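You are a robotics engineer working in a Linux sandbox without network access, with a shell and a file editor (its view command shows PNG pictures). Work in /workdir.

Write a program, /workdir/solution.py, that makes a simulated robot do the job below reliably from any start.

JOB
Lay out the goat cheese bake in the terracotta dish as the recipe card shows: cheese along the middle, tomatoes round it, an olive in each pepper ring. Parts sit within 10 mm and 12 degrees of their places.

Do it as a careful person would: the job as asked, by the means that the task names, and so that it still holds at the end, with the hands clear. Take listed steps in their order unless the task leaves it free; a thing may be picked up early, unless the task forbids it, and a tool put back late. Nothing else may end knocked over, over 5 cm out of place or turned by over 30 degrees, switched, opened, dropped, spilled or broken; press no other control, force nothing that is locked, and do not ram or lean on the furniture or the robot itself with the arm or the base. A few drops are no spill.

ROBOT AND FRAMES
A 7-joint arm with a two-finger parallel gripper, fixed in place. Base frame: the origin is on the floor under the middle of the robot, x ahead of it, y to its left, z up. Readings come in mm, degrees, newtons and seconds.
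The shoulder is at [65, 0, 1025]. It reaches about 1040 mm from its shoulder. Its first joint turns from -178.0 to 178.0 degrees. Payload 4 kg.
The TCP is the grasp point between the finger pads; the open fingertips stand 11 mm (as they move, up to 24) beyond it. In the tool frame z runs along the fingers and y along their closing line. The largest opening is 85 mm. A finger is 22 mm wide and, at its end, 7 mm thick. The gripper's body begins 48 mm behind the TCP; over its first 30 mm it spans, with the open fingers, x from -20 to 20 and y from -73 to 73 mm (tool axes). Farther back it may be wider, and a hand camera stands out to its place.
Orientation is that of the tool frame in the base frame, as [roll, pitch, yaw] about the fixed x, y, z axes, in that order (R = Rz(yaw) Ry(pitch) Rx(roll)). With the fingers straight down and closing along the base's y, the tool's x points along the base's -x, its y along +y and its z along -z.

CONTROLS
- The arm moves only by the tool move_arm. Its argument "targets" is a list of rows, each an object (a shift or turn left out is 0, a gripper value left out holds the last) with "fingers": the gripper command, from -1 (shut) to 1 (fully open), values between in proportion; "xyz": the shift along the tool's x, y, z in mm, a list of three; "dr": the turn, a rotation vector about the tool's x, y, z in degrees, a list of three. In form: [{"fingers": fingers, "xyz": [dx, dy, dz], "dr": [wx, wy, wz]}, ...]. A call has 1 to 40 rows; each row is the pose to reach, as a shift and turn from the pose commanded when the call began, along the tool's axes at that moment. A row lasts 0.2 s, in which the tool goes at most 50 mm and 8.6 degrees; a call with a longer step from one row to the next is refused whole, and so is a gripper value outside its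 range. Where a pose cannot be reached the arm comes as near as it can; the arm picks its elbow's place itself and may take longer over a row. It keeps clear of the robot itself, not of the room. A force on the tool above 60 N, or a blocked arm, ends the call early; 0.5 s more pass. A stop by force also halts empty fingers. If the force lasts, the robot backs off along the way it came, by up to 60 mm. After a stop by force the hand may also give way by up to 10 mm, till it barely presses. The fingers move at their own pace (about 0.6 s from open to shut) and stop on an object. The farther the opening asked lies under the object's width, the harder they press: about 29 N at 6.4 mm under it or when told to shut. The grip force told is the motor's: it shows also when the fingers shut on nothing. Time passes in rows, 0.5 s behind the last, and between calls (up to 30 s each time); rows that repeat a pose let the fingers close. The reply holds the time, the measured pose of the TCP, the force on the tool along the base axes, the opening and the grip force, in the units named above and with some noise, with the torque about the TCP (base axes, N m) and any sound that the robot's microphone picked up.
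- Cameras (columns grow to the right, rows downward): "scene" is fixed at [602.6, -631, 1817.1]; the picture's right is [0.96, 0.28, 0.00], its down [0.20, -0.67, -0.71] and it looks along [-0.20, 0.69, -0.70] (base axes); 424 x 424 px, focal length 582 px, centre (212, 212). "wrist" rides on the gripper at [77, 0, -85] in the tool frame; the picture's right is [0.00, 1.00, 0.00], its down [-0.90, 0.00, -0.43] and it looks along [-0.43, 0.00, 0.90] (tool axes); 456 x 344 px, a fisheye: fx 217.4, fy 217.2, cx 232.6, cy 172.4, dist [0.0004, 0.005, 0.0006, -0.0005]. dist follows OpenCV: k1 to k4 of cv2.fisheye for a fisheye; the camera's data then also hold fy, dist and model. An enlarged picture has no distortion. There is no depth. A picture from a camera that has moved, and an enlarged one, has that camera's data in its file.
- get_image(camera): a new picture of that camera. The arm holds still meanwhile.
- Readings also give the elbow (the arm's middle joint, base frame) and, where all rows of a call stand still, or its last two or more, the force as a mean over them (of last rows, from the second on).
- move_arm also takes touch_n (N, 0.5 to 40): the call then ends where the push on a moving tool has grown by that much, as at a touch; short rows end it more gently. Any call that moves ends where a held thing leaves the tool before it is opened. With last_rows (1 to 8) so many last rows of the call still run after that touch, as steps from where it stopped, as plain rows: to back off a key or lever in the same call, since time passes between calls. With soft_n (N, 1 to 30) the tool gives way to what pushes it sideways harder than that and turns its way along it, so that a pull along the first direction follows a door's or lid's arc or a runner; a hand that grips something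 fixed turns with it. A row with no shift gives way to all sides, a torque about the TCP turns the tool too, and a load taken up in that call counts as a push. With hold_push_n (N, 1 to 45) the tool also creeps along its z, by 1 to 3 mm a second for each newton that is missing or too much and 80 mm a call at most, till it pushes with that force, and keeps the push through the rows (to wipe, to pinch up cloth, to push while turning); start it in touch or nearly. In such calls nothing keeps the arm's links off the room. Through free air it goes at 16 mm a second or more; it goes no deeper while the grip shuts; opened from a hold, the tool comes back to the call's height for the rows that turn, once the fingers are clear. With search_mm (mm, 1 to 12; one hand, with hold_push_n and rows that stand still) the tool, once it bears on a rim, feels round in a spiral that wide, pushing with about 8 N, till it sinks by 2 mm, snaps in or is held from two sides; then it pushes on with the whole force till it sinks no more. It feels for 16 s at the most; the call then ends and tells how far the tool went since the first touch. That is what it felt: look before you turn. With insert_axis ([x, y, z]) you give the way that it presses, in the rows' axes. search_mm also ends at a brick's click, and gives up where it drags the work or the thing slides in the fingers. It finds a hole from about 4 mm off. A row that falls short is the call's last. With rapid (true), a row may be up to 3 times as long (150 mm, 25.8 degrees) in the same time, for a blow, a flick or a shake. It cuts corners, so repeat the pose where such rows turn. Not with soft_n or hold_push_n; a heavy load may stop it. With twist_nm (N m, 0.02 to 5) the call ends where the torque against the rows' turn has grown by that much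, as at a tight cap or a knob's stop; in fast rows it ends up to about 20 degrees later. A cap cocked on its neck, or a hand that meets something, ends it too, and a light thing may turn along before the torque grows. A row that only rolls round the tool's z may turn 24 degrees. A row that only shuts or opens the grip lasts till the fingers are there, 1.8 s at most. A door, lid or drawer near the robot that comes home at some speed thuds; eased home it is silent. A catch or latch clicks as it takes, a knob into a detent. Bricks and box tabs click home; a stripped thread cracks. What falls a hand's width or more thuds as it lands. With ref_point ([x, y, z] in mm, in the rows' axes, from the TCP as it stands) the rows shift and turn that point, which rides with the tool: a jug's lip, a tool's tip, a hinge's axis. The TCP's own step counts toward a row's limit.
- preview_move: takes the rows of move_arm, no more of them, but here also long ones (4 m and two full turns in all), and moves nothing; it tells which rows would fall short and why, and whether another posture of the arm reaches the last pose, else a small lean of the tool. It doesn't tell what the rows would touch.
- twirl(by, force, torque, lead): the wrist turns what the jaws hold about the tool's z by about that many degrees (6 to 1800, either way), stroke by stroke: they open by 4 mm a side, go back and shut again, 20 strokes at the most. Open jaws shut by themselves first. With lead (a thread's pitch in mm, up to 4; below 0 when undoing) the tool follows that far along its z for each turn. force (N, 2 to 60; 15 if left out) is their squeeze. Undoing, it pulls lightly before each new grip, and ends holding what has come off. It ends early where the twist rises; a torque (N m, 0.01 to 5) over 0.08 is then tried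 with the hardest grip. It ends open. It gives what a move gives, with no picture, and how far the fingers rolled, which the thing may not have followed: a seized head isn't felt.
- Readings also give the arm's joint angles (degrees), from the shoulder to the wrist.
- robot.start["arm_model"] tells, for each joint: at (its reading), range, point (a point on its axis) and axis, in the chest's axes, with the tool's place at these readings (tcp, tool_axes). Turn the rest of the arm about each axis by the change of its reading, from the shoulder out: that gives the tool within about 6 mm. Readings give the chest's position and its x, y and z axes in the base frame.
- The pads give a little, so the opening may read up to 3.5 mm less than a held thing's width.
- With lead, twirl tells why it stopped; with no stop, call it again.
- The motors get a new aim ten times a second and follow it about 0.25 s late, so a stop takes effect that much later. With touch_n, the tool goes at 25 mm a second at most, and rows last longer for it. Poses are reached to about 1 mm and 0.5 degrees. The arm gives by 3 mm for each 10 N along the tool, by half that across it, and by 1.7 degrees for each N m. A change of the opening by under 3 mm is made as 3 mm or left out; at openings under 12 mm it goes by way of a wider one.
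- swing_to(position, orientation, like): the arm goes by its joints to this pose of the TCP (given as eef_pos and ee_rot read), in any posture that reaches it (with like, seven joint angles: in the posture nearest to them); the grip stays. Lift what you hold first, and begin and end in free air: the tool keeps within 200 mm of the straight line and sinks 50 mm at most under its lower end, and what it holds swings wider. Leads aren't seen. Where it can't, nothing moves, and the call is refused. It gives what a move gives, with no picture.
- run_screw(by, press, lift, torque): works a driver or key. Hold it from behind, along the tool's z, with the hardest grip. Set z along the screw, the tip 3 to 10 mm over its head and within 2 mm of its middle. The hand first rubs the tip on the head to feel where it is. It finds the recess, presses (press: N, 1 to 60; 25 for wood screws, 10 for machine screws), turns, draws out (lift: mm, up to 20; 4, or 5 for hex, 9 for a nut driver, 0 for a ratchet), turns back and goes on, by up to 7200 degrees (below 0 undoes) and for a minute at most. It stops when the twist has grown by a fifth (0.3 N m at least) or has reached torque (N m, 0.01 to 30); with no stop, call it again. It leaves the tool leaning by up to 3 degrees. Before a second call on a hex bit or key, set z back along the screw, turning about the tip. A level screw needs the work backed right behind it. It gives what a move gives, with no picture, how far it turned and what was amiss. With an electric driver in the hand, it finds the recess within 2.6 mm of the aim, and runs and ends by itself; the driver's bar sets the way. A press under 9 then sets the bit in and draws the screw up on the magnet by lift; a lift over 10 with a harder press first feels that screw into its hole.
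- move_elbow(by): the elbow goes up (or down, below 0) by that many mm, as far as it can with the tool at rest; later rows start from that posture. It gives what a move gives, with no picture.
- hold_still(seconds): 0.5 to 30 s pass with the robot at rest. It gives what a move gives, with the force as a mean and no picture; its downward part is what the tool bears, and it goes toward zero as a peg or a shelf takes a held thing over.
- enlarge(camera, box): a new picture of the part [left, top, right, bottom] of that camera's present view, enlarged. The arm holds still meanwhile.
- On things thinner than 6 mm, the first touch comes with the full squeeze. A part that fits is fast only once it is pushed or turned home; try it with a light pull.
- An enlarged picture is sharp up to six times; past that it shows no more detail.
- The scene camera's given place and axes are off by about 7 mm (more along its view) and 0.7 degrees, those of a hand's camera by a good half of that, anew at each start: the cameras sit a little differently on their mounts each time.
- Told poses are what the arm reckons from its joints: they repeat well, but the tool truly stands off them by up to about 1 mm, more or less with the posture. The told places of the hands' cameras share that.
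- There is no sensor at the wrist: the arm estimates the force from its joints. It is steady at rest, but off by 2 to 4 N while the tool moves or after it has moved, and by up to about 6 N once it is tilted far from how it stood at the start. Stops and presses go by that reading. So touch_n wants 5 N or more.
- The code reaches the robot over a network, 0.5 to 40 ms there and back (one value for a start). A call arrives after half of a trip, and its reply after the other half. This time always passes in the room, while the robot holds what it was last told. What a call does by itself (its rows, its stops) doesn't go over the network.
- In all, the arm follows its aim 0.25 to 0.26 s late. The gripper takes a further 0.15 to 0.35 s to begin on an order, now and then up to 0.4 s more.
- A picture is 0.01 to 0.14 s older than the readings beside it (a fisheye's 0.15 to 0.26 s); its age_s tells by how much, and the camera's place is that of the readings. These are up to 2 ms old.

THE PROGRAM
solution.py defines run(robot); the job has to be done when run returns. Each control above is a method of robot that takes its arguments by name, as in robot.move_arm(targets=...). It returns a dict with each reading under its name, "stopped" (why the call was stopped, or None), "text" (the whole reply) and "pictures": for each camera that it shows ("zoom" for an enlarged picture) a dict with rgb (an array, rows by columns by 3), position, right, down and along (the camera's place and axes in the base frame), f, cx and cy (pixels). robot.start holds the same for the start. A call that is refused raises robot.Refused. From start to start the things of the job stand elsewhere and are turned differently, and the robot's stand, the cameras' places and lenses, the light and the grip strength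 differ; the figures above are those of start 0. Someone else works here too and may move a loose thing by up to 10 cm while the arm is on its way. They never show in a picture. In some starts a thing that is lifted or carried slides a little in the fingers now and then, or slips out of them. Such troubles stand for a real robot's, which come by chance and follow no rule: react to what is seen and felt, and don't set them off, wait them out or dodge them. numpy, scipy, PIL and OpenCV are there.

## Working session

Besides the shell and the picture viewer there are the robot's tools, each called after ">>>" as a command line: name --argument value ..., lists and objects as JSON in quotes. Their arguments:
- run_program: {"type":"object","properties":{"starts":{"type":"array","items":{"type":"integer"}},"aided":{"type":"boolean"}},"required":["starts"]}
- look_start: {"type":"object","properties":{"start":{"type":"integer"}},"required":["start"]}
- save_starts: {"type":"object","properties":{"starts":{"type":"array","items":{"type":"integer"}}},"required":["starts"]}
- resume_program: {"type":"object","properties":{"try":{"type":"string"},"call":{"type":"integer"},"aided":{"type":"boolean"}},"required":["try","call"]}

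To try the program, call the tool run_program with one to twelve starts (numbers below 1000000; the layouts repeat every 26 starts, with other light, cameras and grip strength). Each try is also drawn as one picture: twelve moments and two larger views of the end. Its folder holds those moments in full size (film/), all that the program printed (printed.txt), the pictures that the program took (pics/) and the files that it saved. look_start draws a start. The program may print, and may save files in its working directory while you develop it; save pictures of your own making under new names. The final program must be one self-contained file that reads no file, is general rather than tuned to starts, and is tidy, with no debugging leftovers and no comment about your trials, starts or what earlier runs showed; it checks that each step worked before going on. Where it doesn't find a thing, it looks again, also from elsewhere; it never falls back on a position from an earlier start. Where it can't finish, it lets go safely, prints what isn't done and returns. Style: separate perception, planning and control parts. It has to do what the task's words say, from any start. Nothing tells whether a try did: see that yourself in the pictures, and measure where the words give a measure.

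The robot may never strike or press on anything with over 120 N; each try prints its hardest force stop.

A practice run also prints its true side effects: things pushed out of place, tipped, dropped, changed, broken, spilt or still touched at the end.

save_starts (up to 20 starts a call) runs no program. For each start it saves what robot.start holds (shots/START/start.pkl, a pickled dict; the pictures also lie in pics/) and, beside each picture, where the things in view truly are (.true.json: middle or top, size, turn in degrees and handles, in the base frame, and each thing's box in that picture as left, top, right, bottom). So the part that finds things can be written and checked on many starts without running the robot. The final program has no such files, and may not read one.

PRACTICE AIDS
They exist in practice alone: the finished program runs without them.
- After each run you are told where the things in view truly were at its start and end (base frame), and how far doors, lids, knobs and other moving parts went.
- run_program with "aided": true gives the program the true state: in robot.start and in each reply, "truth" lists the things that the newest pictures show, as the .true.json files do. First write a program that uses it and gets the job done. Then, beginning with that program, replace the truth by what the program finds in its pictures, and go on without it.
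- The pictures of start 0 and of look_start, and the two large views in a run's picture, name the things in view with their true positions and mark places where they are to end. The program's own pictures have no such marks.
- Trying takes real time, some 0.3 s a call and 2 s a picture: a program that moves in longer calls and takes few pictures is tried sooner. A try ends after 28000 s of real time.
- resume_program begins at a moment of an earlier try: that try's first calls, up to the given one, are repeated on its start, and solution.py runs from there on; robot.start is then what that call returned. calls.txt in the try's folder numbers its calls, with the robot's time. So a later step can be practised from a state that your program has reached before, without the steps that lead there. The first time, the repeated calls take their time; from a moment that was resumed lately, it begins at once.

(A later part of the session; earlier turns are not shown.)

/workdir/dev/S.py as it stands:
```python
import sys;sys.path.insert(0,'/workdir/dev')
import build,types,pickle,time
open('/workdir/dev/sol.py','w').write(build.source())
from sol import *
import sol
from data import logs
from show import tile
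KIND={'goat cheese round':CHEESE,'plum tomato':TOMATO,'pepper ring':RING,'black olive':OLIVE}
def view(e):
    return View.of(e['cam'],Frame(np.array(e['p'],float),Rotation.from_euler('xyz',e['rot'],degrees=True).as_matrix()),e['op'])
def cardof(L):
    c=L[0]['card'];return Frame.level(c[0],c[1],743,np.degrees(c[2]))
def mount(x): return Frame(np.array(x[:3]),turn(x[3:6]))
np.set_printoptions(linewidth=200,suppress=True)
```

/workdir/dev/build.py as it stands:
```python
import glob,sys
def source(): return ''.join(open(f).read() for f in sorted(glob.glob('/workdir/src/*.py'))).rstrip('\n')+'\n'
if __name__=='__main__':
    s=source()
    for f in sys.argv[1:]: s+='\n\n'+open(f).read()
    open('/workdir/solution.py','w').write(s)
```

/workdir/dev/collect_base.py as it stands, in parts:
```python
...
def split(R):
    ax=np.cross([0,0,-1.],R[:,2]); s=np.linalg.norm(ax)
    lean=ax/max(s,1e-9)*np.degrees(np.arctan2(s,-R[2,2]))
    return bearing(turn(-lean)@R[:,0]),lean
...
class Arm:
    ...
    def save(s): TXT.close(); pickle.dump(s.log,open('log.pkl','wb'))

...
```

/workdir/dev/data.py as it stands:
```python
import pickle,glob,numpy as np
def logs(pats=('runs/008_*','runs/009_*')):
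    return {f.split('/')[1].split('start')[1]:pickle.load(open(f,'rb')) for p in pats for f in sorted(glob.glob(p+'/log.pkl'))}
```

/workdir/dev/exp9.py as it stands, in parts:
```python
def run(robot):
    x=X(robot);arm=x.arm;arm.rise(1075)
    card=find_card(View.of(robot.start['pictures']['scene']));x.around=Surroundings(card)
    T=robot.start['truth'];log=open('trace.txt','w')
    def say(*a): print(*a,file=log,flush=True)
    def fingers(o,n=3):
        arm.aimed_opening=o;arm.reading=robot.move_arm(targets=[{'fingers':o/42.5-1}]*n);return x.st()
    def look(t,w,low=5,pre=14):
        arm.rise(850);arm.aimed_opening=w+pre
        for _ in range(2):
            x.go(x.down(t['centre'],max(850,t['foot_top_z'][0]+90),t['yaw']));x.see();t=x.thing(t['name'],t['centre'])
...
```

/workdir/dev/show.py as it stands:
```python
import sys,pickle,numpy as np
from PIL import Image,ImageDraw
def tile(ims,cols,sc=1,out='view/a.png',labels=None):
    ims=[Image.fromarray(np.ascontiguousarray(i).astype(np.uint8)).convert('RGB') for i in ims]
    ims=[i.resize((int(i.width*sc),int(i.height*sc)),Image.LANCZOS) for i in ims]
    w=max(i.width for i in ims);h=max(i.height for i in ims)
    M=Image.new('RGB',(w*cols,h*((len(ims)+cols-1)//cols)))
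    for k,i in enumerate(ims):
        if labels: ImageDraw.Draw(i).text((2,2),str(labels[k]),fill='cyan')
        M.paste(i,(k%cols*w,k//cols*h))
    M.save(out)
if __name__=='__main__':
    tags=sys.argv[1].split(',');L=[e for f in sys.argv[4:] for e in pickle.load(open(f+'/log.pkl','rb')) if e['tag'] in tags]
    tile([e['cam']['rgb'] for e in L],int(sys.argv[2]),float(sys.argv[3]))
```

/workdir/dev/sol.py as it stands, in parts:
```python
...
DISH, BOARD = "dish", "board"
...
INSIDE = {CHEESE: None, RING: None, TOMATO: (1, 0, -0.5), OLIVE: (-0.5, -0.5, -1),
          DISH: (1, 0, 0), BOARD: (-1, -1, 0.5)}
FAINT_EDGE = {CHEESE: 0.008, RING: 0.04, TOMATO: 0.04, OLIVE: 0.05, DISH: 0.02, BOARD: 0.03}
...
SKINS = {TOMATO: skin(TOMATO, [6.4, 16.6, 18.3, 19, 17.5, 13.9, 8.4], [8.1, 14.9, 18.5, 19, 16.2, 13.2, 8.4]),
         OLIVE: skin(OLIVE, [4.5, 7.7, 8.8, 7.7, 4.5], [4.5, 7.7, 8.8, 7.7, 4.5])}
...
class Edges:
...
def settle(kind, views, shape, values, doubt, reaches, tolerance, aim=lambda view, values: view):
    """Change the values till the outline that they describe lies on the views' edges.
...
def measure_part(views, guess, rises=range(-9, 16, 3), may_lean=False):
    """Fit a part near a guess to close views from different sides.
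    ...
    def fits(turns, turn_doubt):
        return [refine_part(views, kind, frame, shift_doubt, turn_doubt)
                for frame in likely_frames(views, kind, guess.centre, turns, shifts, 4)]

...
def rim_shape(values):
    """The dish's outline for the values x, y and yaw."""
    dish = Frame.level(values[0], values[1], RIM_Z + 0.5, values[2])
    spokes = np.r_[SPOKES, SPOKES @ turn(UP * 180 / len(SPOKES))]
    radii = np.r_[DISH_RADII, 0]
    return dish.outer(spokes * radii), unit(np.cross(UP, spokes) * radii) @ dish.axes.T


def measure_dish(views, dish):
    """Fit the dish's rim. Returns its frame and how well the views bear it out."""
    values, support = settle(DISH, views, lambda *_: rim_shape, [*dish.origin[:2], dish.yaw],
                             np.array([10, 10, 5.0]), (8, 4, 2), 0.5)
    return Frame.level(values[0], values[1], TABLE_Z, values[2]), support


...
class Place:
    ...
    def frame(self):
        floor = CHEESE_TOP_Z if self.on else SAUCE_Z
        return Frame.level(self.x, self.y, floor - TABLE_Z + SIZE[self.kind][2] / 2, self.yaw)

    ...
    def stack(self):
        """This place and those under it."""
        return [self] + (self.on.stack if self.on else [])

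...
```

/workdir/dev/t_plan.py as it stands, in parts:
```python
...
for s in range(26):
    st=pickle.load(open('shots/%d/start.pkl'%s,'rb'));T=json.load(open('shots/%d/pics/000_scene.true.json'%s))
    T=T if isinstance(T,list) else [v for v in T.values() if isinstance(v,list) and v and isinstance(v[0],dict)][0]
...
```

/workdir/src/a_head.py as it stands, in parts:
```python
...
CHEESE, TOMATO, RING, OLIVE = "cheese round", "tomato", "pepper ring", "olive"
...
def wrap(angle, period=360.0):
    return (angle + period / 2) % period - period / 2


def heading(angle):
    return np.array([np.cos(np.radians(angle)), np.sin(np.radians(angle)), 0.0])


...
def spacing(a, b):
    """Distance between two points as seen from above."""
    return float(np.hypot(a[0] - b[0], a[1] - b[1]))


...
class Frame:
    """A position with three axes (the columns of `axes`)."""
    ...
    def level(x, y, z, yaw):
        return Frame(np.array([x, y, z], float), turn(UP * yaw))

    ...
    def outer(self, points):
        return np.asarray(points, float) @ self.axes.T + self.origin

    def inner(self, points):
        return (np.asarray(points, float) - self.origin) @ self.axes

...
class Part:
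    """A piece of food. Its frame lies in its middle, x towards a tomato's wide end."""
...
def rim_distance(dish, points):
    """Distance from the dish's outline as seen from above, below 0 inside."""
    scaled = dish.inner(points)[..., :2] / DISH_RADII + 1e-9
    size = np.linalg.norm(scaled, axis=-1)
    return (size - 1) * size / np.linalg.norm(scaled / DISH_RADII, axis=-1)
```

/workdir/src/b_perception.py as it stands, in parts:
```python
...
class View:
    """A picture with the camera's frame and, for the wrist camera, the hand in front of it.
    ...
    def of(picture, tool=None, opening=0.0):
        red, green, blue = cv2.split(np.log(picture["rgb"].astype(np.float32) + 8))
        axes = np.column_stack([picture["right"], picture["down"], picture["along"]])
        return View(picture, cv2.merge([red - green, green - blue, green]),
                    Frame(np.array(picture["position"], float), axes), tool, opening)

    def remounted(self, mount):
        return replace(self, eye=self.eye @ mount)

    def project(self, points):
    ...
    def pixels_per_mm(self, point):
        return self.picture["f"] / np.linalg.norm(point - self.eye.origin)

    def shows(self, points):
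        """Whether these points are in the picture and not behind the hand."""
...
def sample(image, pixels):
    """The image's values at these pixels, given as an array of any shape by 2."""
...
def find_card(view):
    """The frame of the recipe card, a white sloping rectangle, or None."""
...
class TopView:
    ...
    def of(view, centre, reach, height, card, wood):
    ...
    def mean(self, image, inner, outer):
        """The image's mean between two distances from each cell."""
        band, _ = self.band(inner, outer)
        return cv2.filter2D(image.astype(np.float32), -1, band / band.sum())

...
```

View /workdir/view/a.png

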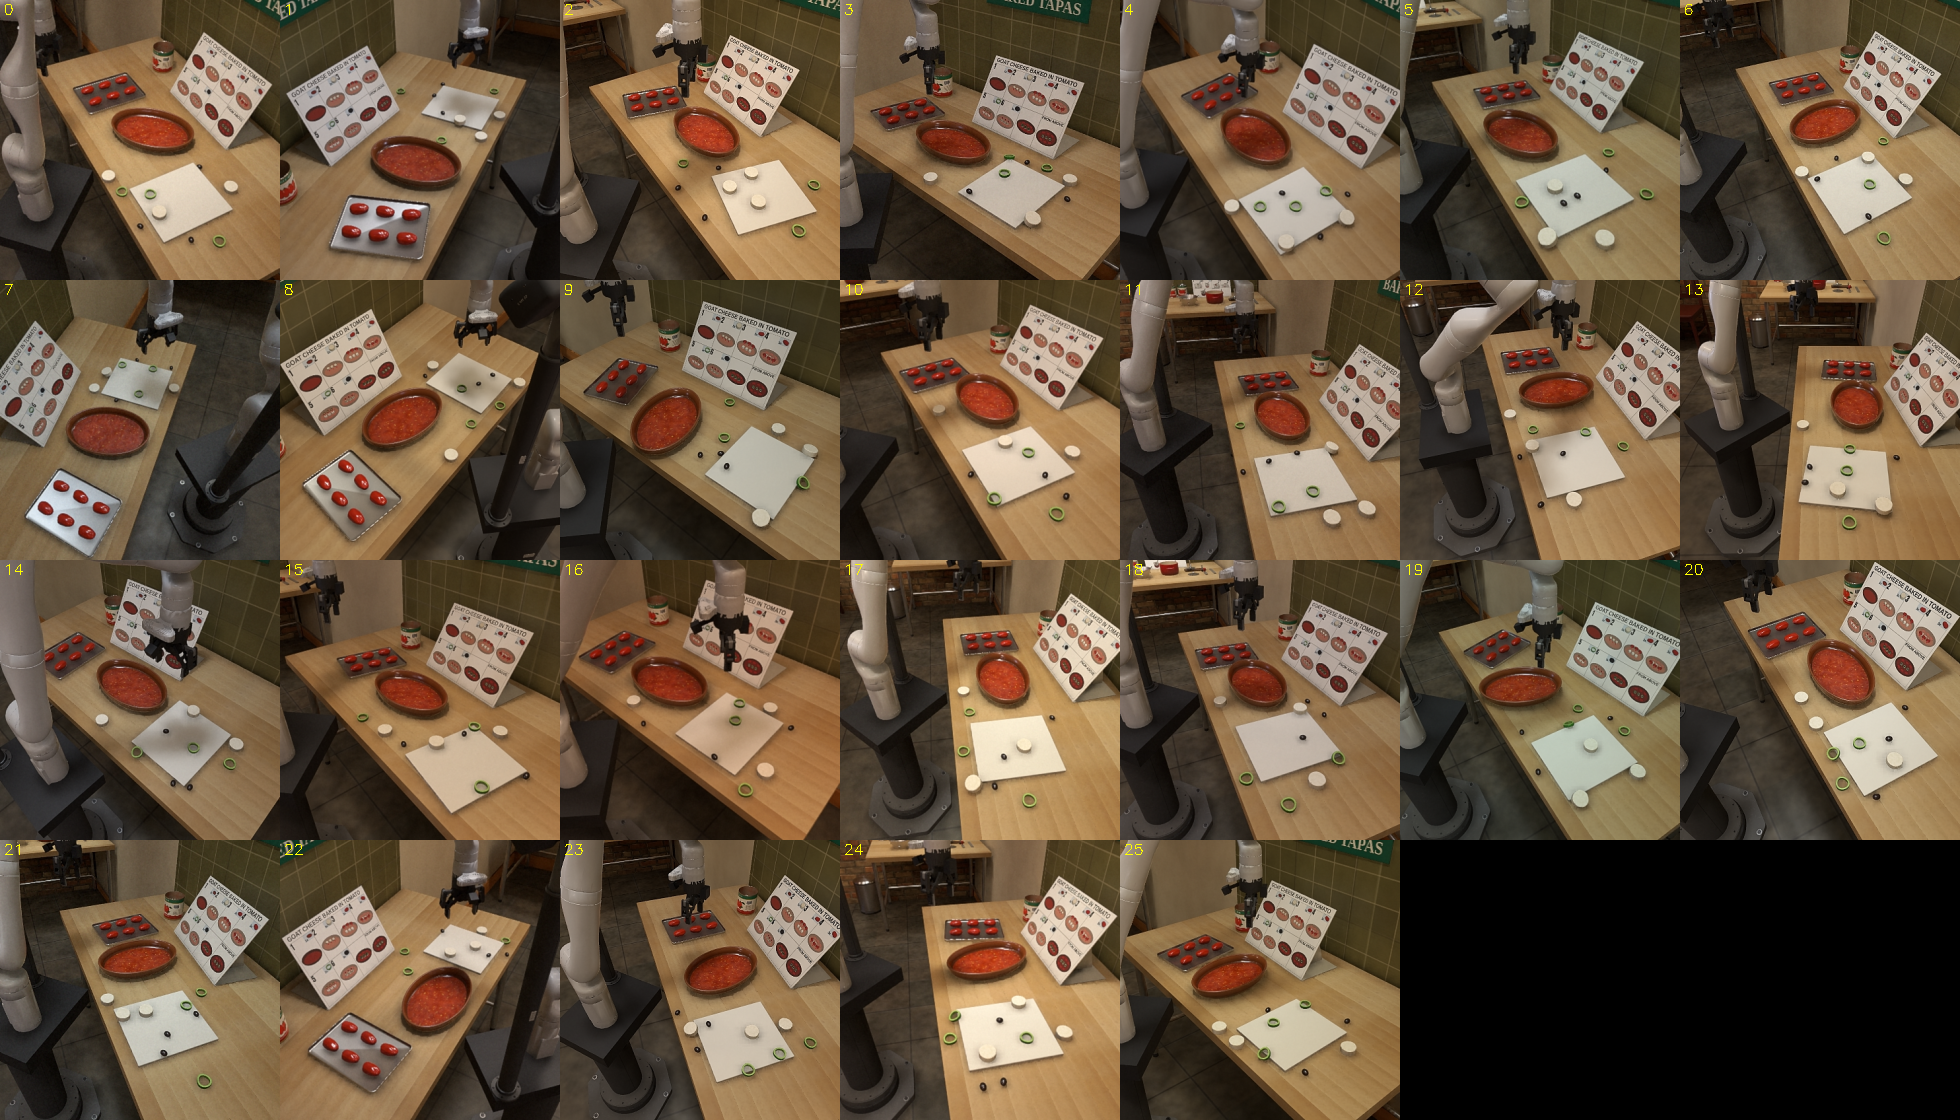

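```bash
cd /workdir && cat > dev/t_can.py <<'E'
from S import *
import json
from PIL import Image
W=np.zeros((4*200,7*280,3),np.uint8)
for s in range(26):
    st=pickle.load(open('shots/%d/start.pkl'%s,'rb'));T=json.load(open('shots/%d/pics/000_scene.true.json'%s))
    T=T if isinstance(T,list) else [v for v in T.values() if isinstance(v,list) and v and isinstance(v[0],dict)][0]
    v=View.of(st['pictures']['scene']);card=find_card(v)
    x,y=np.meshgrid(np.arange(700,0,-2.5),np.arange(250,-250,-2.5))
    P=card.outer(np.stack([y,x,0*x],-1));im=sample(st['pictures']['scene']['rgb'],v.project(P)).copy()
    for g in range(0,700,100): cv2.line(im,(int(g/2.5),0),(int(g/2.5),4),(255,255,0))
    for g in range(50,500,100): cv2.line(im,(0,int(g/2.5)),(4,int(g/2.5)),(255,255,0))
    cv2.putText(im,str(s),(6,16),0,.5,(255,255,0),1)
    W[s//7*200:s//7*200+200,s%7*280:s%7*280+280]=im
    t=np.array([card.inner(t['centre']) for t in T if 'tomato' in t['name']]);o=np.array([card.inner(t['centre']) for t in T if 'tomato' not in t['name']])
    print(s,t[t[:,0].argmax()][:2].round(),o[o[:,0].argmax()][:2].round(),end=' | ')
Image.fromarray(W).save('view/a.png')
E
PYTHONPATH=dev python3 dev/t_can.py
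```

```text
Traceback (most recent call last):
  File "/workdir/dev/t_can.py", line 1, in <module>
    from S import *
  File "/workdir/dev/S.py", line 4, in <module>
    from sol import *
  File "/workdir/dev/sol.py", line 12, in <module>
    import cv2
ModuleNotFoundError: No module named 'cv2'
```

View /workdir/view/a.png

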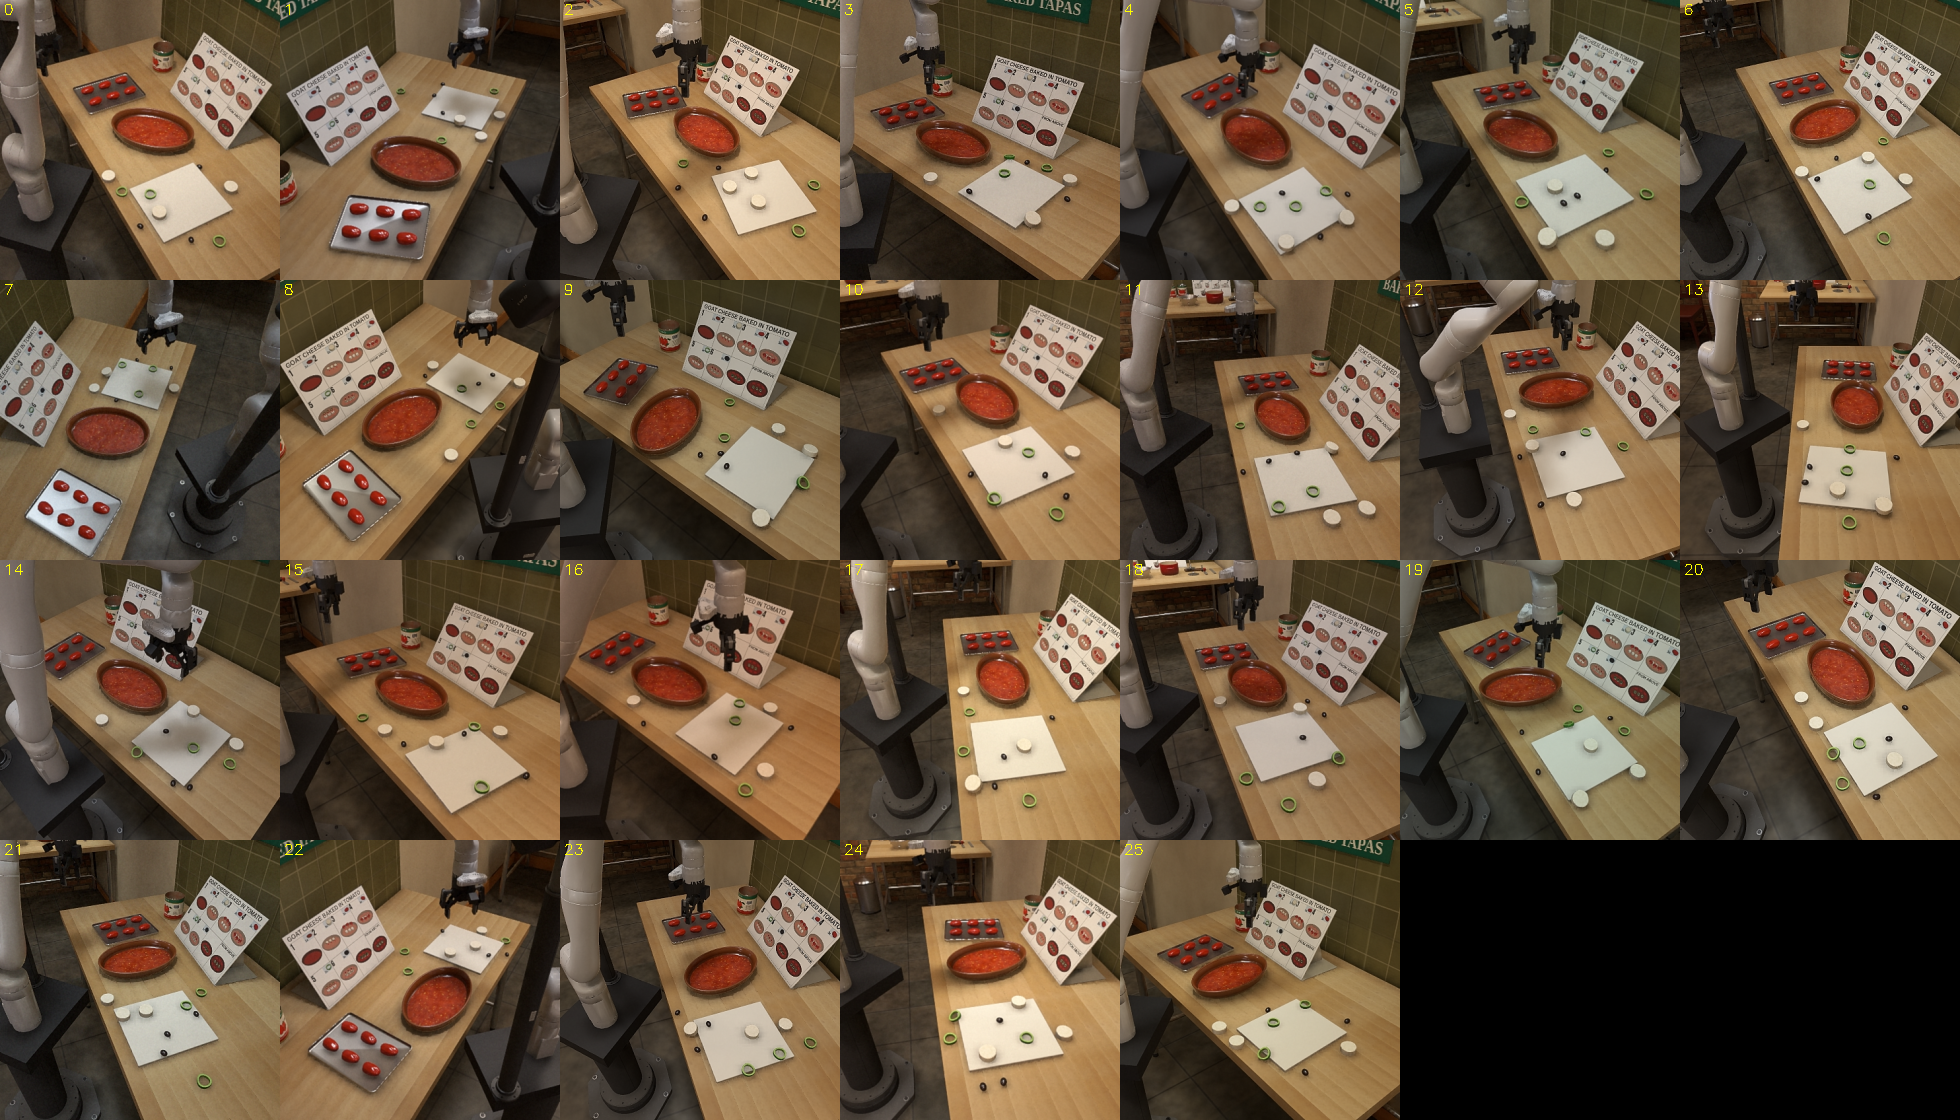

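```bash
cd /workdir && python3 dev/t_can.py && python3 -c "
from PIL import Image
im=Image.open('/workdir/view/a.png');im.resize((1470,600)).save('/workdir/view/a.png')"
```

```text
0 [-176.  285.] [-100. -370.] | 1 [-229.  335.] [  73. -308.] | 2 [-171.  283.] [ -22. -511.] | 3 [-64. 457.] [ -81. -258.] | 4 [-50. 426.] [-112. -263.] | 5 [-128.  301.] [ -41. -317.] | 6 [-100.  315.] [ -38. -224.] | 7 [-134.  407.] [-112. -150.] | 8 [-159.  344.] [ -66. -338.] | 9 [-136.  339.] [-51. -79.] | 10 [-215.  224.] [-113. -423.] | 11 [-107.  407.] [ -79. -102.] | 12 [-179.  501.] [ -67. -194.] | 13 [-13. 419.] [ -75. -250.] | 14 [-98. 340.] [-113. -344.] | 15 [-115.  386.] [ -82. -348.] | 16 [-146.  347.] [ -78. -323.] | 17 [-143.  313.] [-169. -310.] | 18 [-104.  391.] [ -33. -223.] | 19 [-81. 491.] [-102. -149.] | 20 [-138.  242.] [ -36. -275.] | 21 [-144.  255.] [ -65. -239.] | 22 [-116.  319.] [ -35. -233.] | 23 [-153.  276.] [ -62. -448.] | 24 [-112.  294.] [ -89. -456.] | 25 [-153.  194.] [ -27. -503.] | 
```

View /workdir/view/a.png

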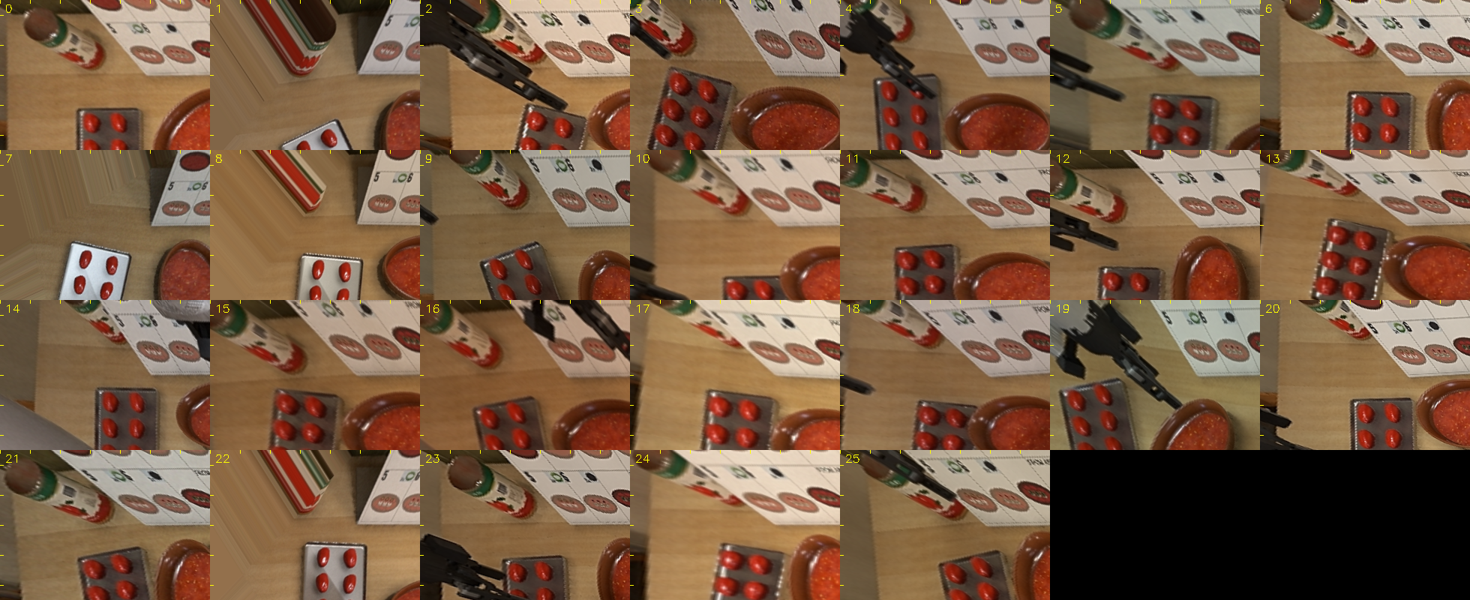

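```bash
cd /workdir && python3 - <<'E'
import re,glob,numpy as np
R=[]
for d in sorted(glob.glob('runs/013_*')):
    L=open(d+'/trace.txt').read().split('\n')
    for i,l in enumerate(L):
        if 'measure_dish' in l and 'transfer' in L[i-1]:
            m=re.search(r'err \[(.*)\] (\S+) sup (\S+)',l)
            if m: R.append((*map(float,m[1].split()),float(m[2]),float(m[3]),int(d.split('start')[1]),int(L[i-1].split()[3])))
R=np.array(R);np.set_printoptions(suppress=True,precision=2,linewidth=200)
print(len(R));e=np.hypot(R[:,0],R[:,1])
print('shift',np.percentile(e,[50,90,97,100]),'yaw',np.percentile(abs(R[:,2]),[50,90,97,100]),'sup',np.percentile(R[:,3],[0,3,10,50]))
print(R[(e>2.5)|(abs(R[:,2])>1.5)|(R[:,3]<0.4)])
E
```

```text
110
shift [1.53 2.7  4.46 4.96] yaw [0.6 2.9 4.  4. ] sup [0.41 0.51 0.58 0.71]
[[  1.6    2.3    0.1    0.72   0.    69.  ]
 [  2.1    1.9   -0.9    0.64   0.    87.  ]
 [ -0.7   -1.1   -1.8    0.75   1.    42.  ]
 [ -3.1   -1.7   -0.     0.61   1.    56.  ]
 [ -3.7    2.1   -4.     0.65   1.    88.  ]
 [ -4.     2.    -3.9    0.64   1.    97.  ]
 [ -3.6    2.    -4.     0.63   1.   106.  ]
 [ -4.4    2.3   -4.     0.62   1.   115.  ]
 [ -4.4    2.1   -4.     0.63   1.   124.  ]
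 [ -3.9    2.1   -4.     0.62   1.   133.  ]
 [ -4.     2.2   -4.     0.62   1.   142.  ]
 [ -3.6    2.3   -3.9    0.65   1.   151.  ]
 [ -1.8   -0.7   -1.7    0.7    1.   160.  ]
 [  1.3    1.6    1.7    0.65  15.    69.  ]
 [  0.1    2.     2.9    0.61  18.    90.  ]
 [ -0.     2.     2.5    0.62  18.    99.  ]
 [  0.1    2.1    2.9    0.6   18.   108.  ]
 [  0.3    2.1    2.9    0.58  18.   117.  ]
 [  0.2    2.2    2.9    0.59  18.   126.  ]
 [  0.1    1.9    2.9    0.58  18.   135.  ]
 [ -0.1    2.1    2.8    0.6   18.   144.  ]
 [  0.5    2.1    2.8    0.62  18.   153.  ]
 [  0.5    2.     2.9    0.58  18.   162.  ]
 [ -2.5    1.     1.6    0.72  18.   248.  ]
 [  2.     0.7    2.1    0.62   3.    77.  ]]
```

```bash
cd /workdir && cat > dev/t_moved.py <<'E'
from S import *
import glob
rng=np.random.default_rng(0);R=[]
def sup(v,d,doubt,reaches):
    return settle(DISH,[v],lambda *_:rim_shape,[*d.origin[:2],d.yaw],np.array(doubt),reaches,0.5)[1]
for d in sorted(glob.glob('runs/013_*')):
    L=pickle.load(open(d+'/log.pkl','rb'))
    for e in L:
        if e['tag']=='transfer' and e['box'] is None:
            T=[t for t in e['truth'] or [] if 'dish' in t['name']]
            if not T: continue
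            v=view(e).remounted(mount(e['mount']));D=Frame.level(*T[0]['centre'][:2],740,T[0]['yaw'])
            row=[]
            for s in (1,5,10,20,50):
                E=Frame.level(*(D.origin+s*heading(rng.uniform(0,360))),D.yaw+rng.normal()*(0.3 if s<2 else 1))
                row.append(sup(v,E,[.3,.3,.15],(3,2)))
            R.append(row)
R=np.array(R);print(len(R));print(np.percentile(R,[0,2,10,50,80,90,98,100],axis=0).round(2))
E
python3 dev/t_moved.py
```

```text
110
[[0.19 0.03 0.03 0.01 0.01]
 [0.21 0.04 0.04 0.03 0.01]
 [0.28 0.08 0.09 0.05 0.03]
 [0.57 0.24 0.17 0.12 0.07]
 [0.74 0.37 0.22 0.17 0.11]
 [0.82 0.42 0.26 0.19 0.13]
 [0.89 0.48 0.34 0.23 0.16]
 [0.95 0.57 0.38 0.25 0.18]]
```

```bash
cd /workdir && cat > dev/t_moved.py <<'E'
from S import *
import glob
rng=np.random.default_rng(0);R=[];Q=[]
def test(v,d):
    f,sup=measure_dish([v],d);p=rim_shape([*f.origin[:2],f.yaw])[0];p=p[v.shows(p)]
    return sup,np.abs(rim_distance(d,p)).mean(),len(p)
for d in sorted(glob.glob('runs/013_*')):
    L=pickle.load(open(d+'/log.pkl','rb'))
    for e in L:
        if e['tag']=='transfer' and e['box'] is None:
            T=[t for t in e['truth'] or [] if 'dish' in t['name']]
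            if not T: continue
            v=view(e).remounted(mount(e['mount']));D=Frame.level(*T[0]['centre'][:2],740,T[0]['yaw'])
            row=[]
            for s in (0.5,5,10,20,50):
                E=Frame.level(*(D.origin+s*heading(rng.uniform(0,360))),D.yaw+rng.normal()*(0.1 if s<2 else 1))
                row.append(test(v,E))
            R.append(row)
R=np.array(R);print(len(R));print(np.percentile(R[:,0],[0,2,10,50,80,90,98,100],axis=0).round(2).T)
for th in (2,2.5,3): print(th,((R[...,0]<.33)|(R[...,1]>th)).mean(0).round(2))
E
python3 dev/t_moved.py
```

```text
110
[[ 0.41  0.48  0.58  0.72  0.85  0.87  0.94  0.95]
 [ 0.09  0.16  0.33  0.87  1.62  2.1   2.86  3.08]
 [31.   31.18 34.   43.   50.   53.2  65.1  68.  ]]
2 [0.13 0.9  0.97 1.   1.  ]
2.5 [0.07 0.83 0.96 1.   1.  ]
3 [0.01 0.65 0.91 1.   1.  ]
```

```bash
cd /workdir && python3 - <<'E'
import re,glob,numpy as np,pickle
R={}
for d in sorted(glob.glob('runs/013_*')):
    L=open(d+'/trace.txt').read().split('\n');tag=''
    for i,l in enumerate(L):
        if ' pic ' in l: tag=l.split()[-1]
        m=re.search(r'(measure_part|recheck_part) (\w+) .*sc (\S+) \| err \[(.*)\] dyaw (\S+)',l)
        if m and float(m[3])>.45: R.setdefault((m[2],m[1],tag),[]).append((*map(float,m[4].split()),float(m[5]),float(m[3])))
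np.set_printoptions(suppress=True,precision=1,linewidth=200)
for k,v in sorted(R.items()):
    v=np.array(v);y=np.abs((v[:,3]+90)%180-90)
    print(k,len(v),'xy',np.percentile(np.hypot(v[:,0],v[:,1]),[50,95,100]),'z',np.percentile(v[:,2],[2,50,98]),'yaw',np.percentile(y,[50,90,100]),'flips',(abs(v[:,3])>90).sum(),'sc',np.percentile(v[:,4],[2,50]).round(2).tolist())
st=pickle.load(open('shots/0/start.pkl','rb'));print([j['range'] for j in st['arm_model']['joints']] if 'joints' in st['arm_model'] else st['arm_model'])
E
```

```text
('cheese', 'measure_part', 'check_dish') 26 xy [1.1 3.1 3.3] z [-6.9  0.5  0.9] yaw [0. 0. 0.] flips 0 sc [0.5, 0.64]
('cheese', 'measure_part', 'inspect') 22 xy [0.7 1.8 2.8] z [-2.8  0.   1.4] yaw [0. 0. 0.] flips 0 sc [0.73, 0.84]
('cheese', 'recheck_part', 'check_dish') 506 xy [0.7 2.2 3.8] z [-0.2  0.5  1. ] yaw [0. 0. 0.] flips 0 sc [0.47, 0.6]
('cheese', 'recheck_part', 'pick') 18 xy [0.6 2.5 2.6] z [-1.2  0.2  0.4] yaw [0. 0. 0.] flips 0 sc [0.81, 0.91]
('olive', 'measure_part', 'check_dish') 43 xy [1.7 4.8 5.9] z [-1.1  0.1  0.7] yaw [13.  36.6 83. ] flips 0 sc [0.47, 0.59]
('olive', 'measure_part', 'inspect') 69 xy [1.7 3.1 4.3] z [-1.9  0.3  1.5] yaw [10.  30.2 53. ] flips 0 sc [0.48, 0.65]
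('olive', 'recheck_part', 'check_dish') 83 xy [1.6 3.2 3.4] z [-0.7  0.4  2.6] yaw [ 8. 34. 38.] flips 0 sc [0.46, 0.58]
('olive', 'recheck_part', 'pick') 57 xy [1.5 2.8 3.4] z [-0.5  0.   1. ] yaw [12. 31. 51.] flips 0 sc [0.5, 0.7]
('pepper', 'measure_part', 'check_dish') 20 xy [0.8 2.3 2.4] z [-1.2  0.2  0.9] yaw [0. 0. 0.] flips 0 sc [0.66, 0.74]
('pepper', 'measure_part', 'inspect') 18 xy [0.9 2.  2.8] z [-2.  -0.9  2.2] yaw [0. 0. 0.] flips 0 sc [0.72, 0.86]
('pepper', 'recheck_part', 'check_dish') 234 xy [0.8 2.3 2.6] z [-0.8  0.2  0.9] yaw [0. 0. 0.] flips 0 sc [0.6, 0.74]
('pepper', 'recheck_part', 'pick') 18 xy [0.7 2.4 2.5] z [-0.9  0.1  0.2] yaw [0. 0. 0.] flips 0 sc [0.89, 0.95]
('tomato', 'measure_part', 'check_dish') 48 xy [1.  2.4 2.9] z [-1.1 -0.6  0. ] yaw [1. 3. 7.] flips 0 sc [0.48, 0.64]
('tomato', 'measure_part', 'inspect') 69 xy [1.1 2.5 3.9] z [-4.1 -0.2  2.1] yaw [0. 2. 8.] flips 3 sc [0.48, 0.66]
('tomato', 'recheck_part', 'check_dish') 746 xy [0.9 2.7 3.1] z [-1.1 -0.6  0. ] yaw [1. 3. 5.] flips 3 sc [0.5, 0.67]
('tomato', 'recheck_part', 'pick') 66 xy [1.  2.1 2.4] z [-0.2  0.3  0.5] yaw [0. 2. 5.] flips 3 sc [0.54, 0.75]
{'at': [85.41, 12.33, -22.44, 91.73, 4.76, 76.84, 71.48], 'range': [[-175.0, 175.0], [-126.0, 126.0], [-175.0, 175.0], [2.0, 145.0], [-175.0, 175.0], [-117.0, 117.0], [-175.0, 175.0]], 'point': [[60.0, 0.0, -128.4], [65.4, -0.4, 0.0], [75.3, 43.8, 205.5], [72.8, 86.7, 411.6], [2.4, 277.4, 364.8], [-30.4, 375.2, 340.8], [-30.8, 375.2, 173.4]], 'axis': [[0.0, 0.0, 1.0], [-0.9968, 0.0799, 0.0], [-0.0171, -0.2129, -0.9769], [-0.9511, -0.2979, 0.0815], [0.3087, -0.9237, 0.2267], [-0.9485, -0.3168, 0.0007], [0.001, -0.0008, 1.0]], 'slides': [False, False, False, False, False, False, False], 'tcp': [-30.9, 375.3, 31.3], 'tool_axes':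 [[-1.0, 0.001, 0.001], [0.001, 1.0, 0.0008], [-0.001, 0.0008, -1.0]]}
```

```bash
cd /workdir && cat > dev/t_ol.py <<'E'
from S import *
import glob
from PIL import Image
C=[]
for d in sorted(glob.glob(sys.argv[1])):
    L=pickle.load(open(d+'/log.pkl','rb'));F=pickle.load(open(d+'/fits.pkl','rb'))['fits']
    for name,idx,kind,g0,ga,r0,ra,sc in F:
        if kind==OLIVE and name=='measure_part' and L[idx[0]]['tag']=='inspect' and sc>.45:
            T=[t for t in L[idx[-1]]['truth'] or [] if 'olive' in t['name']]
            if not T: continue
            t=min(T,key=lambda t:np.linalg.norm(r0-t['centre']));f=Frame(r0,ra)
            C.append((d[-2:],L[idx[0]],L[idx[1]],f,t,sc))
print(len(C));rng=np.random.default_rng(1);S=160;W=np.zeros((4*S,10*S,3),np.uint8)
for k,i in enumerate(rng.choice(len(C),20,replace=False)):
    d,a,b,f,t,sc=C[i];tf=Frame.level(*f.origin,t['yaw'])
    for j,e in enumerate((a,b)):
        v=view(e).remounted(mount(e['mount']));c=v.project(f.origin);s=S/(44*v.pixels_per_mm(f.origin))
        M=np.array([[s,0,S/2-s*c[0]],[0,s,S/2-s*c[1]]]);im=cv2.warpAffine((255*(e['cam']['rgb']/255)**.7).astype(np.uint8),M,(S,S),flags=cv2.INTER_CUBIC)
        for fr,col in((f,(255,255,0)),(tf,(0,255,255))):
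            for sg in (1,-1):
                p=(v.project(fr.outer([[sg*13,0,0],[sg*20,0,0]]))*s+M[:,2]).astype(int);cv2.line(im,tuple(p[0]),tuple(p[1]),col,1)
        if j==0: cv2.putText(im,'%s e%.0f t%.0f s%.2f'%(d,wrap(f.yaw-t['yaw'],180),t['tilt'],sc),(2,12),0,.4,(255,0,255),1)
        W[k//5*S:k//5*S+S,(k%5*2+j)*S:(k%5*2+j+1)*S]=im
Image.fromarray(W).save('view/a.png')
E
python3 dev/t_ol.py 'runs/013_*'
```

```text
69
```

View /workdir/view/a.png

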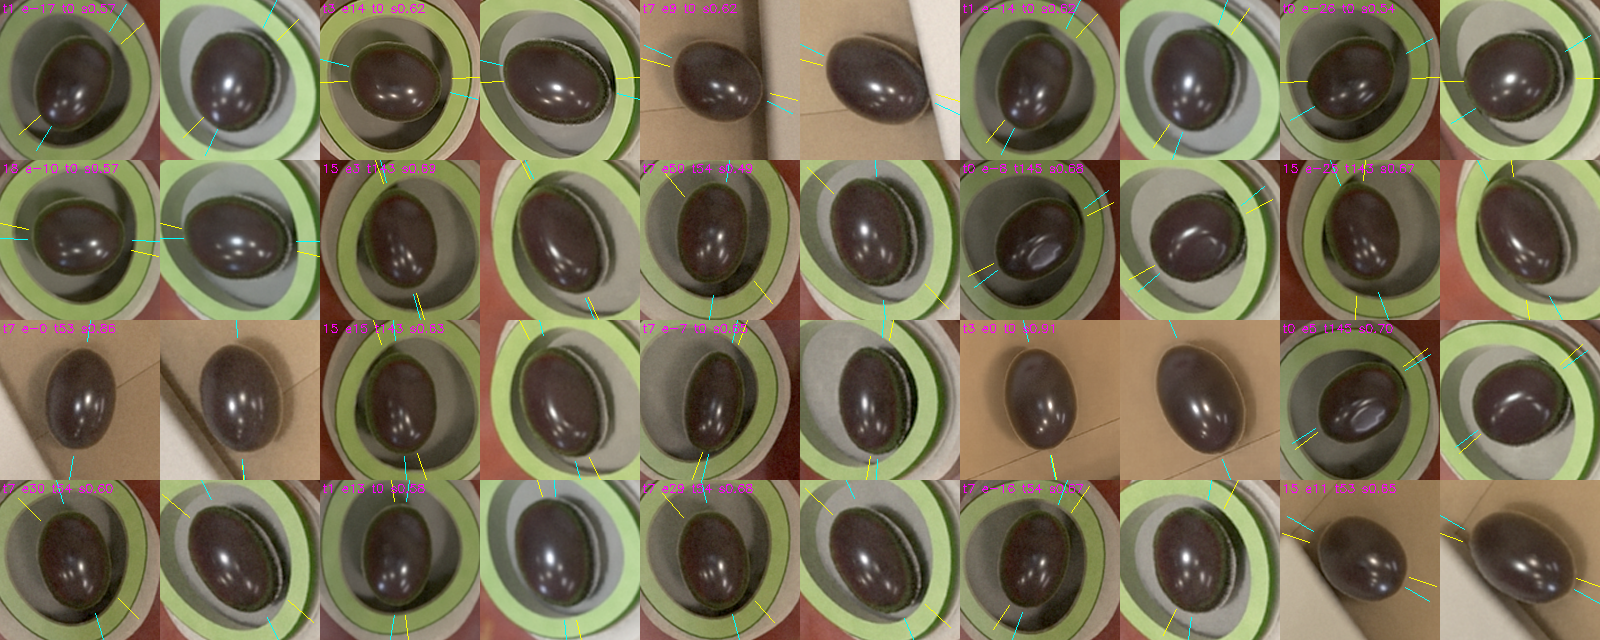

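```bash
cd /workdir && cat > dev/t_ol2.py <<'E'
from S import *
import glob
from PIL import Image
C=[]
for d in sorted(glob.glob('runs/013_*')):
    L=pickle.load(open(d+'/log.pkl','rb'));F=pickle.load(open(d+'/fits.pkl','rb'))['fits']
    for name,idx,kind,g0,ga,r0,ra,sc in F:
        if kind==OLIVE and name=='measure_part' and L[idx[0]]['tag']=='inspect' and sc>.45: C.append((d[-2:],L[idx[0]],L[idx[1]],Frame(r0,ra)))
rng=np.random.default_rng(1);S=150;W=np.zeros((4*S,10*S,3),np.uint8)
sel=rng.choice(len(C),20,replace=False)[[0,1,2,4,7,10,13,15,17,19]]
for k,i in enumerate(sel):
    d,a,b,f=C[i];e=(a,b)[k%2]
    v=view(e).remounted(mount(e['mount']));c=v.project(f.origin);s=S/(40*v.pixels_per_mm(f.origin))
    M=np.array([[s,0,S/2-s*c[0]],[0,s,S/2-s*c[1]]]);w=lambda x:cv2.warpAffine(x,M,(S,S),flags=cv2.INTER_LINEAR)
    W[:S,k*S:k*S+S]=w((255*(e['cam']['rgb']/255)**.6).astype(np.uint8));t=w(cv2.GaussianBlur(v.tones,(0,0),1));mid=np.median(t[55:95,55:95].reshape(-1,3),0);print(d,mid.round(2),round(v.pixels_per_mm(f.origin),1),e['cam']['rgb'].shape)
    for j,r in enumerate((.4,.4,1)): W[(j+1)*S:(j+2)*S,k*S:k*S+S]=cv2.applyColorMap((np.clip((t[...,j]-mid[j])/r/2+.5,0,1)*255).astype(np.uint8),cv2.COLORMAP_TURBO)[...,::-1]
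Image.fromarray(W).save('view/a.png')
E
python3 dev/t_ol2.py
```

```text
t1 [0.19 0.15 3.51] 3.2 (456, 456, 3)
t3 [0.23 0.1  3.68] 2.7 (456, 456, 3)
t7 [0.23 0.16 3.56] 3.2 (456, 456, 3)
t0 [0.17 0.07 3.79] 2.7 (456, 456, 3)
t7 [0.24 0.14 3.55] 3.3 (456, 456, 3)
t7 [0.2 0.1 3.8] 2.7 (456, 456, 3)
t3 [0.25 0.18 3.66] 3.1 (456, 456, 3)
t7 [0.23 0.11 3.57] 2.7 (456, 456, 3)
t7 [0.27 0.19 3.46] 3.3 (456, 456, 3)
15 [0.23 0.14 3.61] 2.6 (456, 456, 3)
```

View /workdir/view/a.png

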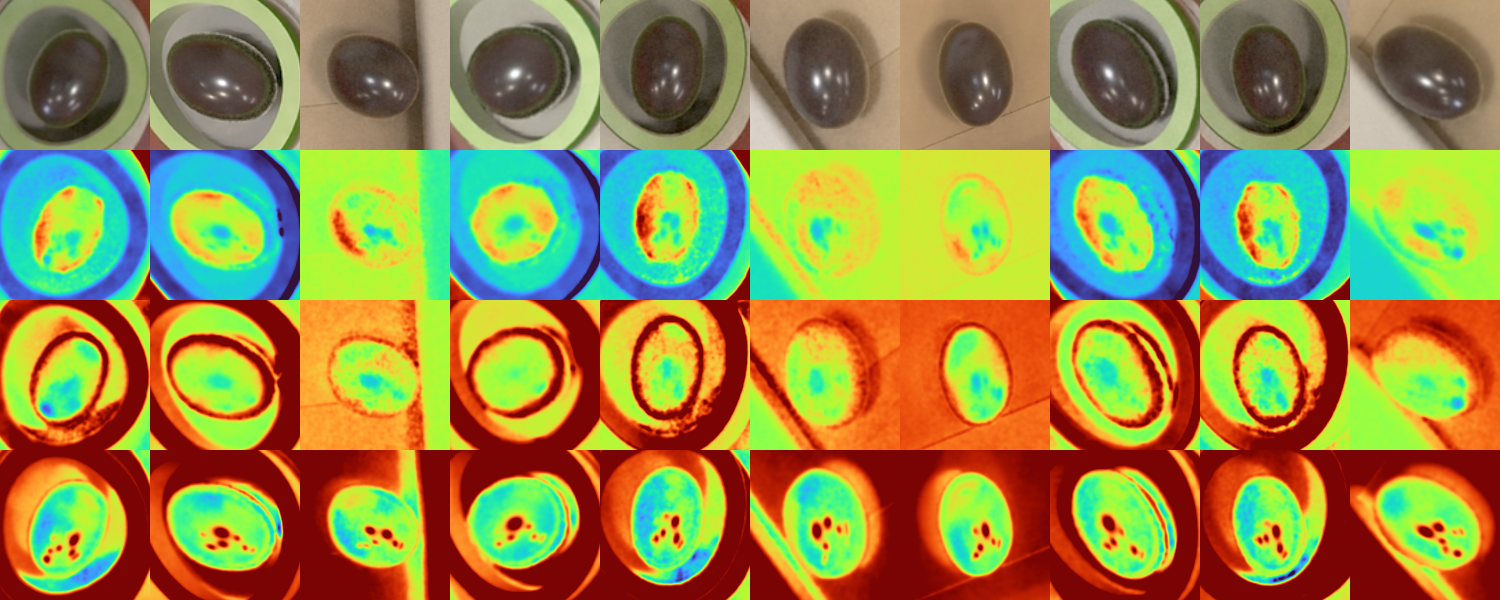

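```bash
cd /workdir && cat > dev/t_ol3.py <<'E'
from S import *
import glob
from multiprocessing import Pool
C=[]
for d in sorted(glob.glob(sys.argv[1])):
    L=pickle.load(open(d+'/log.pkl','rb'));F=pickle.load(open(d+'/fits.pkl','rb'))['fits']
    for name,idx,kind,g0,ga,r0,ra,sc in F:
        if kind==OLIVE and name=='measure_part' and sc>.4:
            T=[t for t in L[idx[-1]]['truth'] or [] if 'olive' in t['name']]
            if not T: continue
            t=min(T,key=lambda t:np.linalg.norm(r0-t['centre']))
            if spacing(r0,t['centre'])>8: continue
            C.append(('ring '+L[idx[0]]['tag'] if t['centre'][2]>775 else 'loose',[L[i] for i in idx],Frame(g0,ga),t))
del L
base=sol.SKINS[OLIVE].copy()
def one(a):
    (tag,E,g,t),ins,faint,shrink=a
    sol.INSIDE[OLIVE]=ins;sol.FAINT_EDGE[OLIVE]=faint;sol.SKINS[OLIVE]=base*(1-shrink*(tag!='loose')/np.array([11.5,8.8,8.6]))
    V=[view(e).remounted(mount(e['mount'])) for e in E]
    p=measure_part(V,Part(OLIVE,Frame.level(*g.origin[:2],t['centre'][2] if tag!='loose' else g.origin[2],0)),**({'rises':[0]} if tag!='loose' else {}))
    return abs(wrap(p.frame.yaw-t['yaw'],180)),spacing(p.centre,t['centre']),p.score
cv2.setNumThreads(0)
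with Pool(6) as P:
  for ins,faint,shrink in eval(sys.argv[2]):
    R=np.array(P.map(one,[(c,ins,faint,shrink) for c in C]));s=''
    for tag in sorted({c[0] for c in C}):
        r=R[[c[0]==tag for c in C]];s+=' | %s %d y%s xy%.1f s%s'%(tag[:8],len(r),np.percentile(r[:,0],[50,90,100]).round(),np.percentile(r[:,1],90),np.percentile(r[:,2],[0,50]).round(2))
    print(ins,faint,shrink,s,flush=True)
E
nproc; OMP_NUM_THREADS=1 python3 dev/t_ol3.py 'runs/013_*' '[((-.5,-.5,-1),.05,0),((1,-1,0),.03,1.2),((1,-1,-.3),.03,1.2),((1,-1,-.3),.03,.6),((1,0,0),.02,1.2),((0,-1,0),.02,1.2),((1,-.5,-.15),.03,1.0),((0,1,0),.02,0)]'
```

```text
2
(-0.5, -0.5, -1) 0.05 0  | loose 21 y[ 1. 11. 20.] xy1.9 s[0.47 0.84] | ring che 43 y[14. 49. 83.] xy3.0 s[0.46 0.61] | ring ins 50 y[14. 41. 55.] xy3.2 s[0.4 0.6]
(1, -1, 0) 0.03 1.2  | loose 21 y[27. 36. 38.] xy3.6 s[0.19 0.33] | ring che 43 y[36. 69. 87.] xy5.3 s[0.35 0.47] | ring ins 50 y[50. 77. 89.] xy8.4 s[0.35 0.47]
(1, -1, -0.3) 0.03 1.2  | loose 21 y[ 3. 21. 24.] xy2.0 s[0.43 0.7 ] | ring che 43 y[ 6. 38. 59.] xy3.4 s[0.42 0.59] | ring ins 50 y[ 6. 74. 89.] xy6.1 s[0.39 0.66]
(1, -1, -0.3) 0.03 0.6  | loose 21 y[ 3. 21. 24.] xy2.0 s[0.43 0.7 ] | ring che 43 y[27. 49. 75.] xy4.3 s[0.42 0.51] | ring ins 50 y[24. 60. 88.] xy4.5 s[0.4  0.54]
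(1, 0, 0) 0.02 1.2  | loose 21 y[12. 41. 82.] xy4.5 s[0.1  0.32] | ring che 43 y[ 3. 13. 31.] xy2.2 s[0.46 0.61] | ring ins 50 y[ 2. 10. 23.] xy2.1 s[0.43 0.65]
(0, -1, 0) 0.02 1.2  | loose 21 y[31. 71. 89.] xy11.1 s[0.11 0.37] | ring che 43 y[56. 84. 90.] xy7.3 s[0.34 0.46] | ring ins 50 y[58. 83. 87.] xy6.0 s[0.35 0.48]
(1, -0.5, -0.15) 0.03 1.0  | loose 21 y[ 2. 13. 17.] xy1.9 s[0.33 0.55] | ring che 43 y[ 7. 43. 65.] xy3.8 s[0.4  0.53] | ring ins 50 y[ 7. 61. 89.] xy4.0 s[0.42 0.6 ]
(0, 1, 0) 0.02 0  | loose 21 y[54. 73. 78.] xy19.8 s[0.11 0.2 ] | ring che 43 y[17. 74. 85.] xy13.9 s[0.24 0.33] | ring ins 50 y[ 4. 78. 89.] xy12.2 s[0.32 0.71]
```

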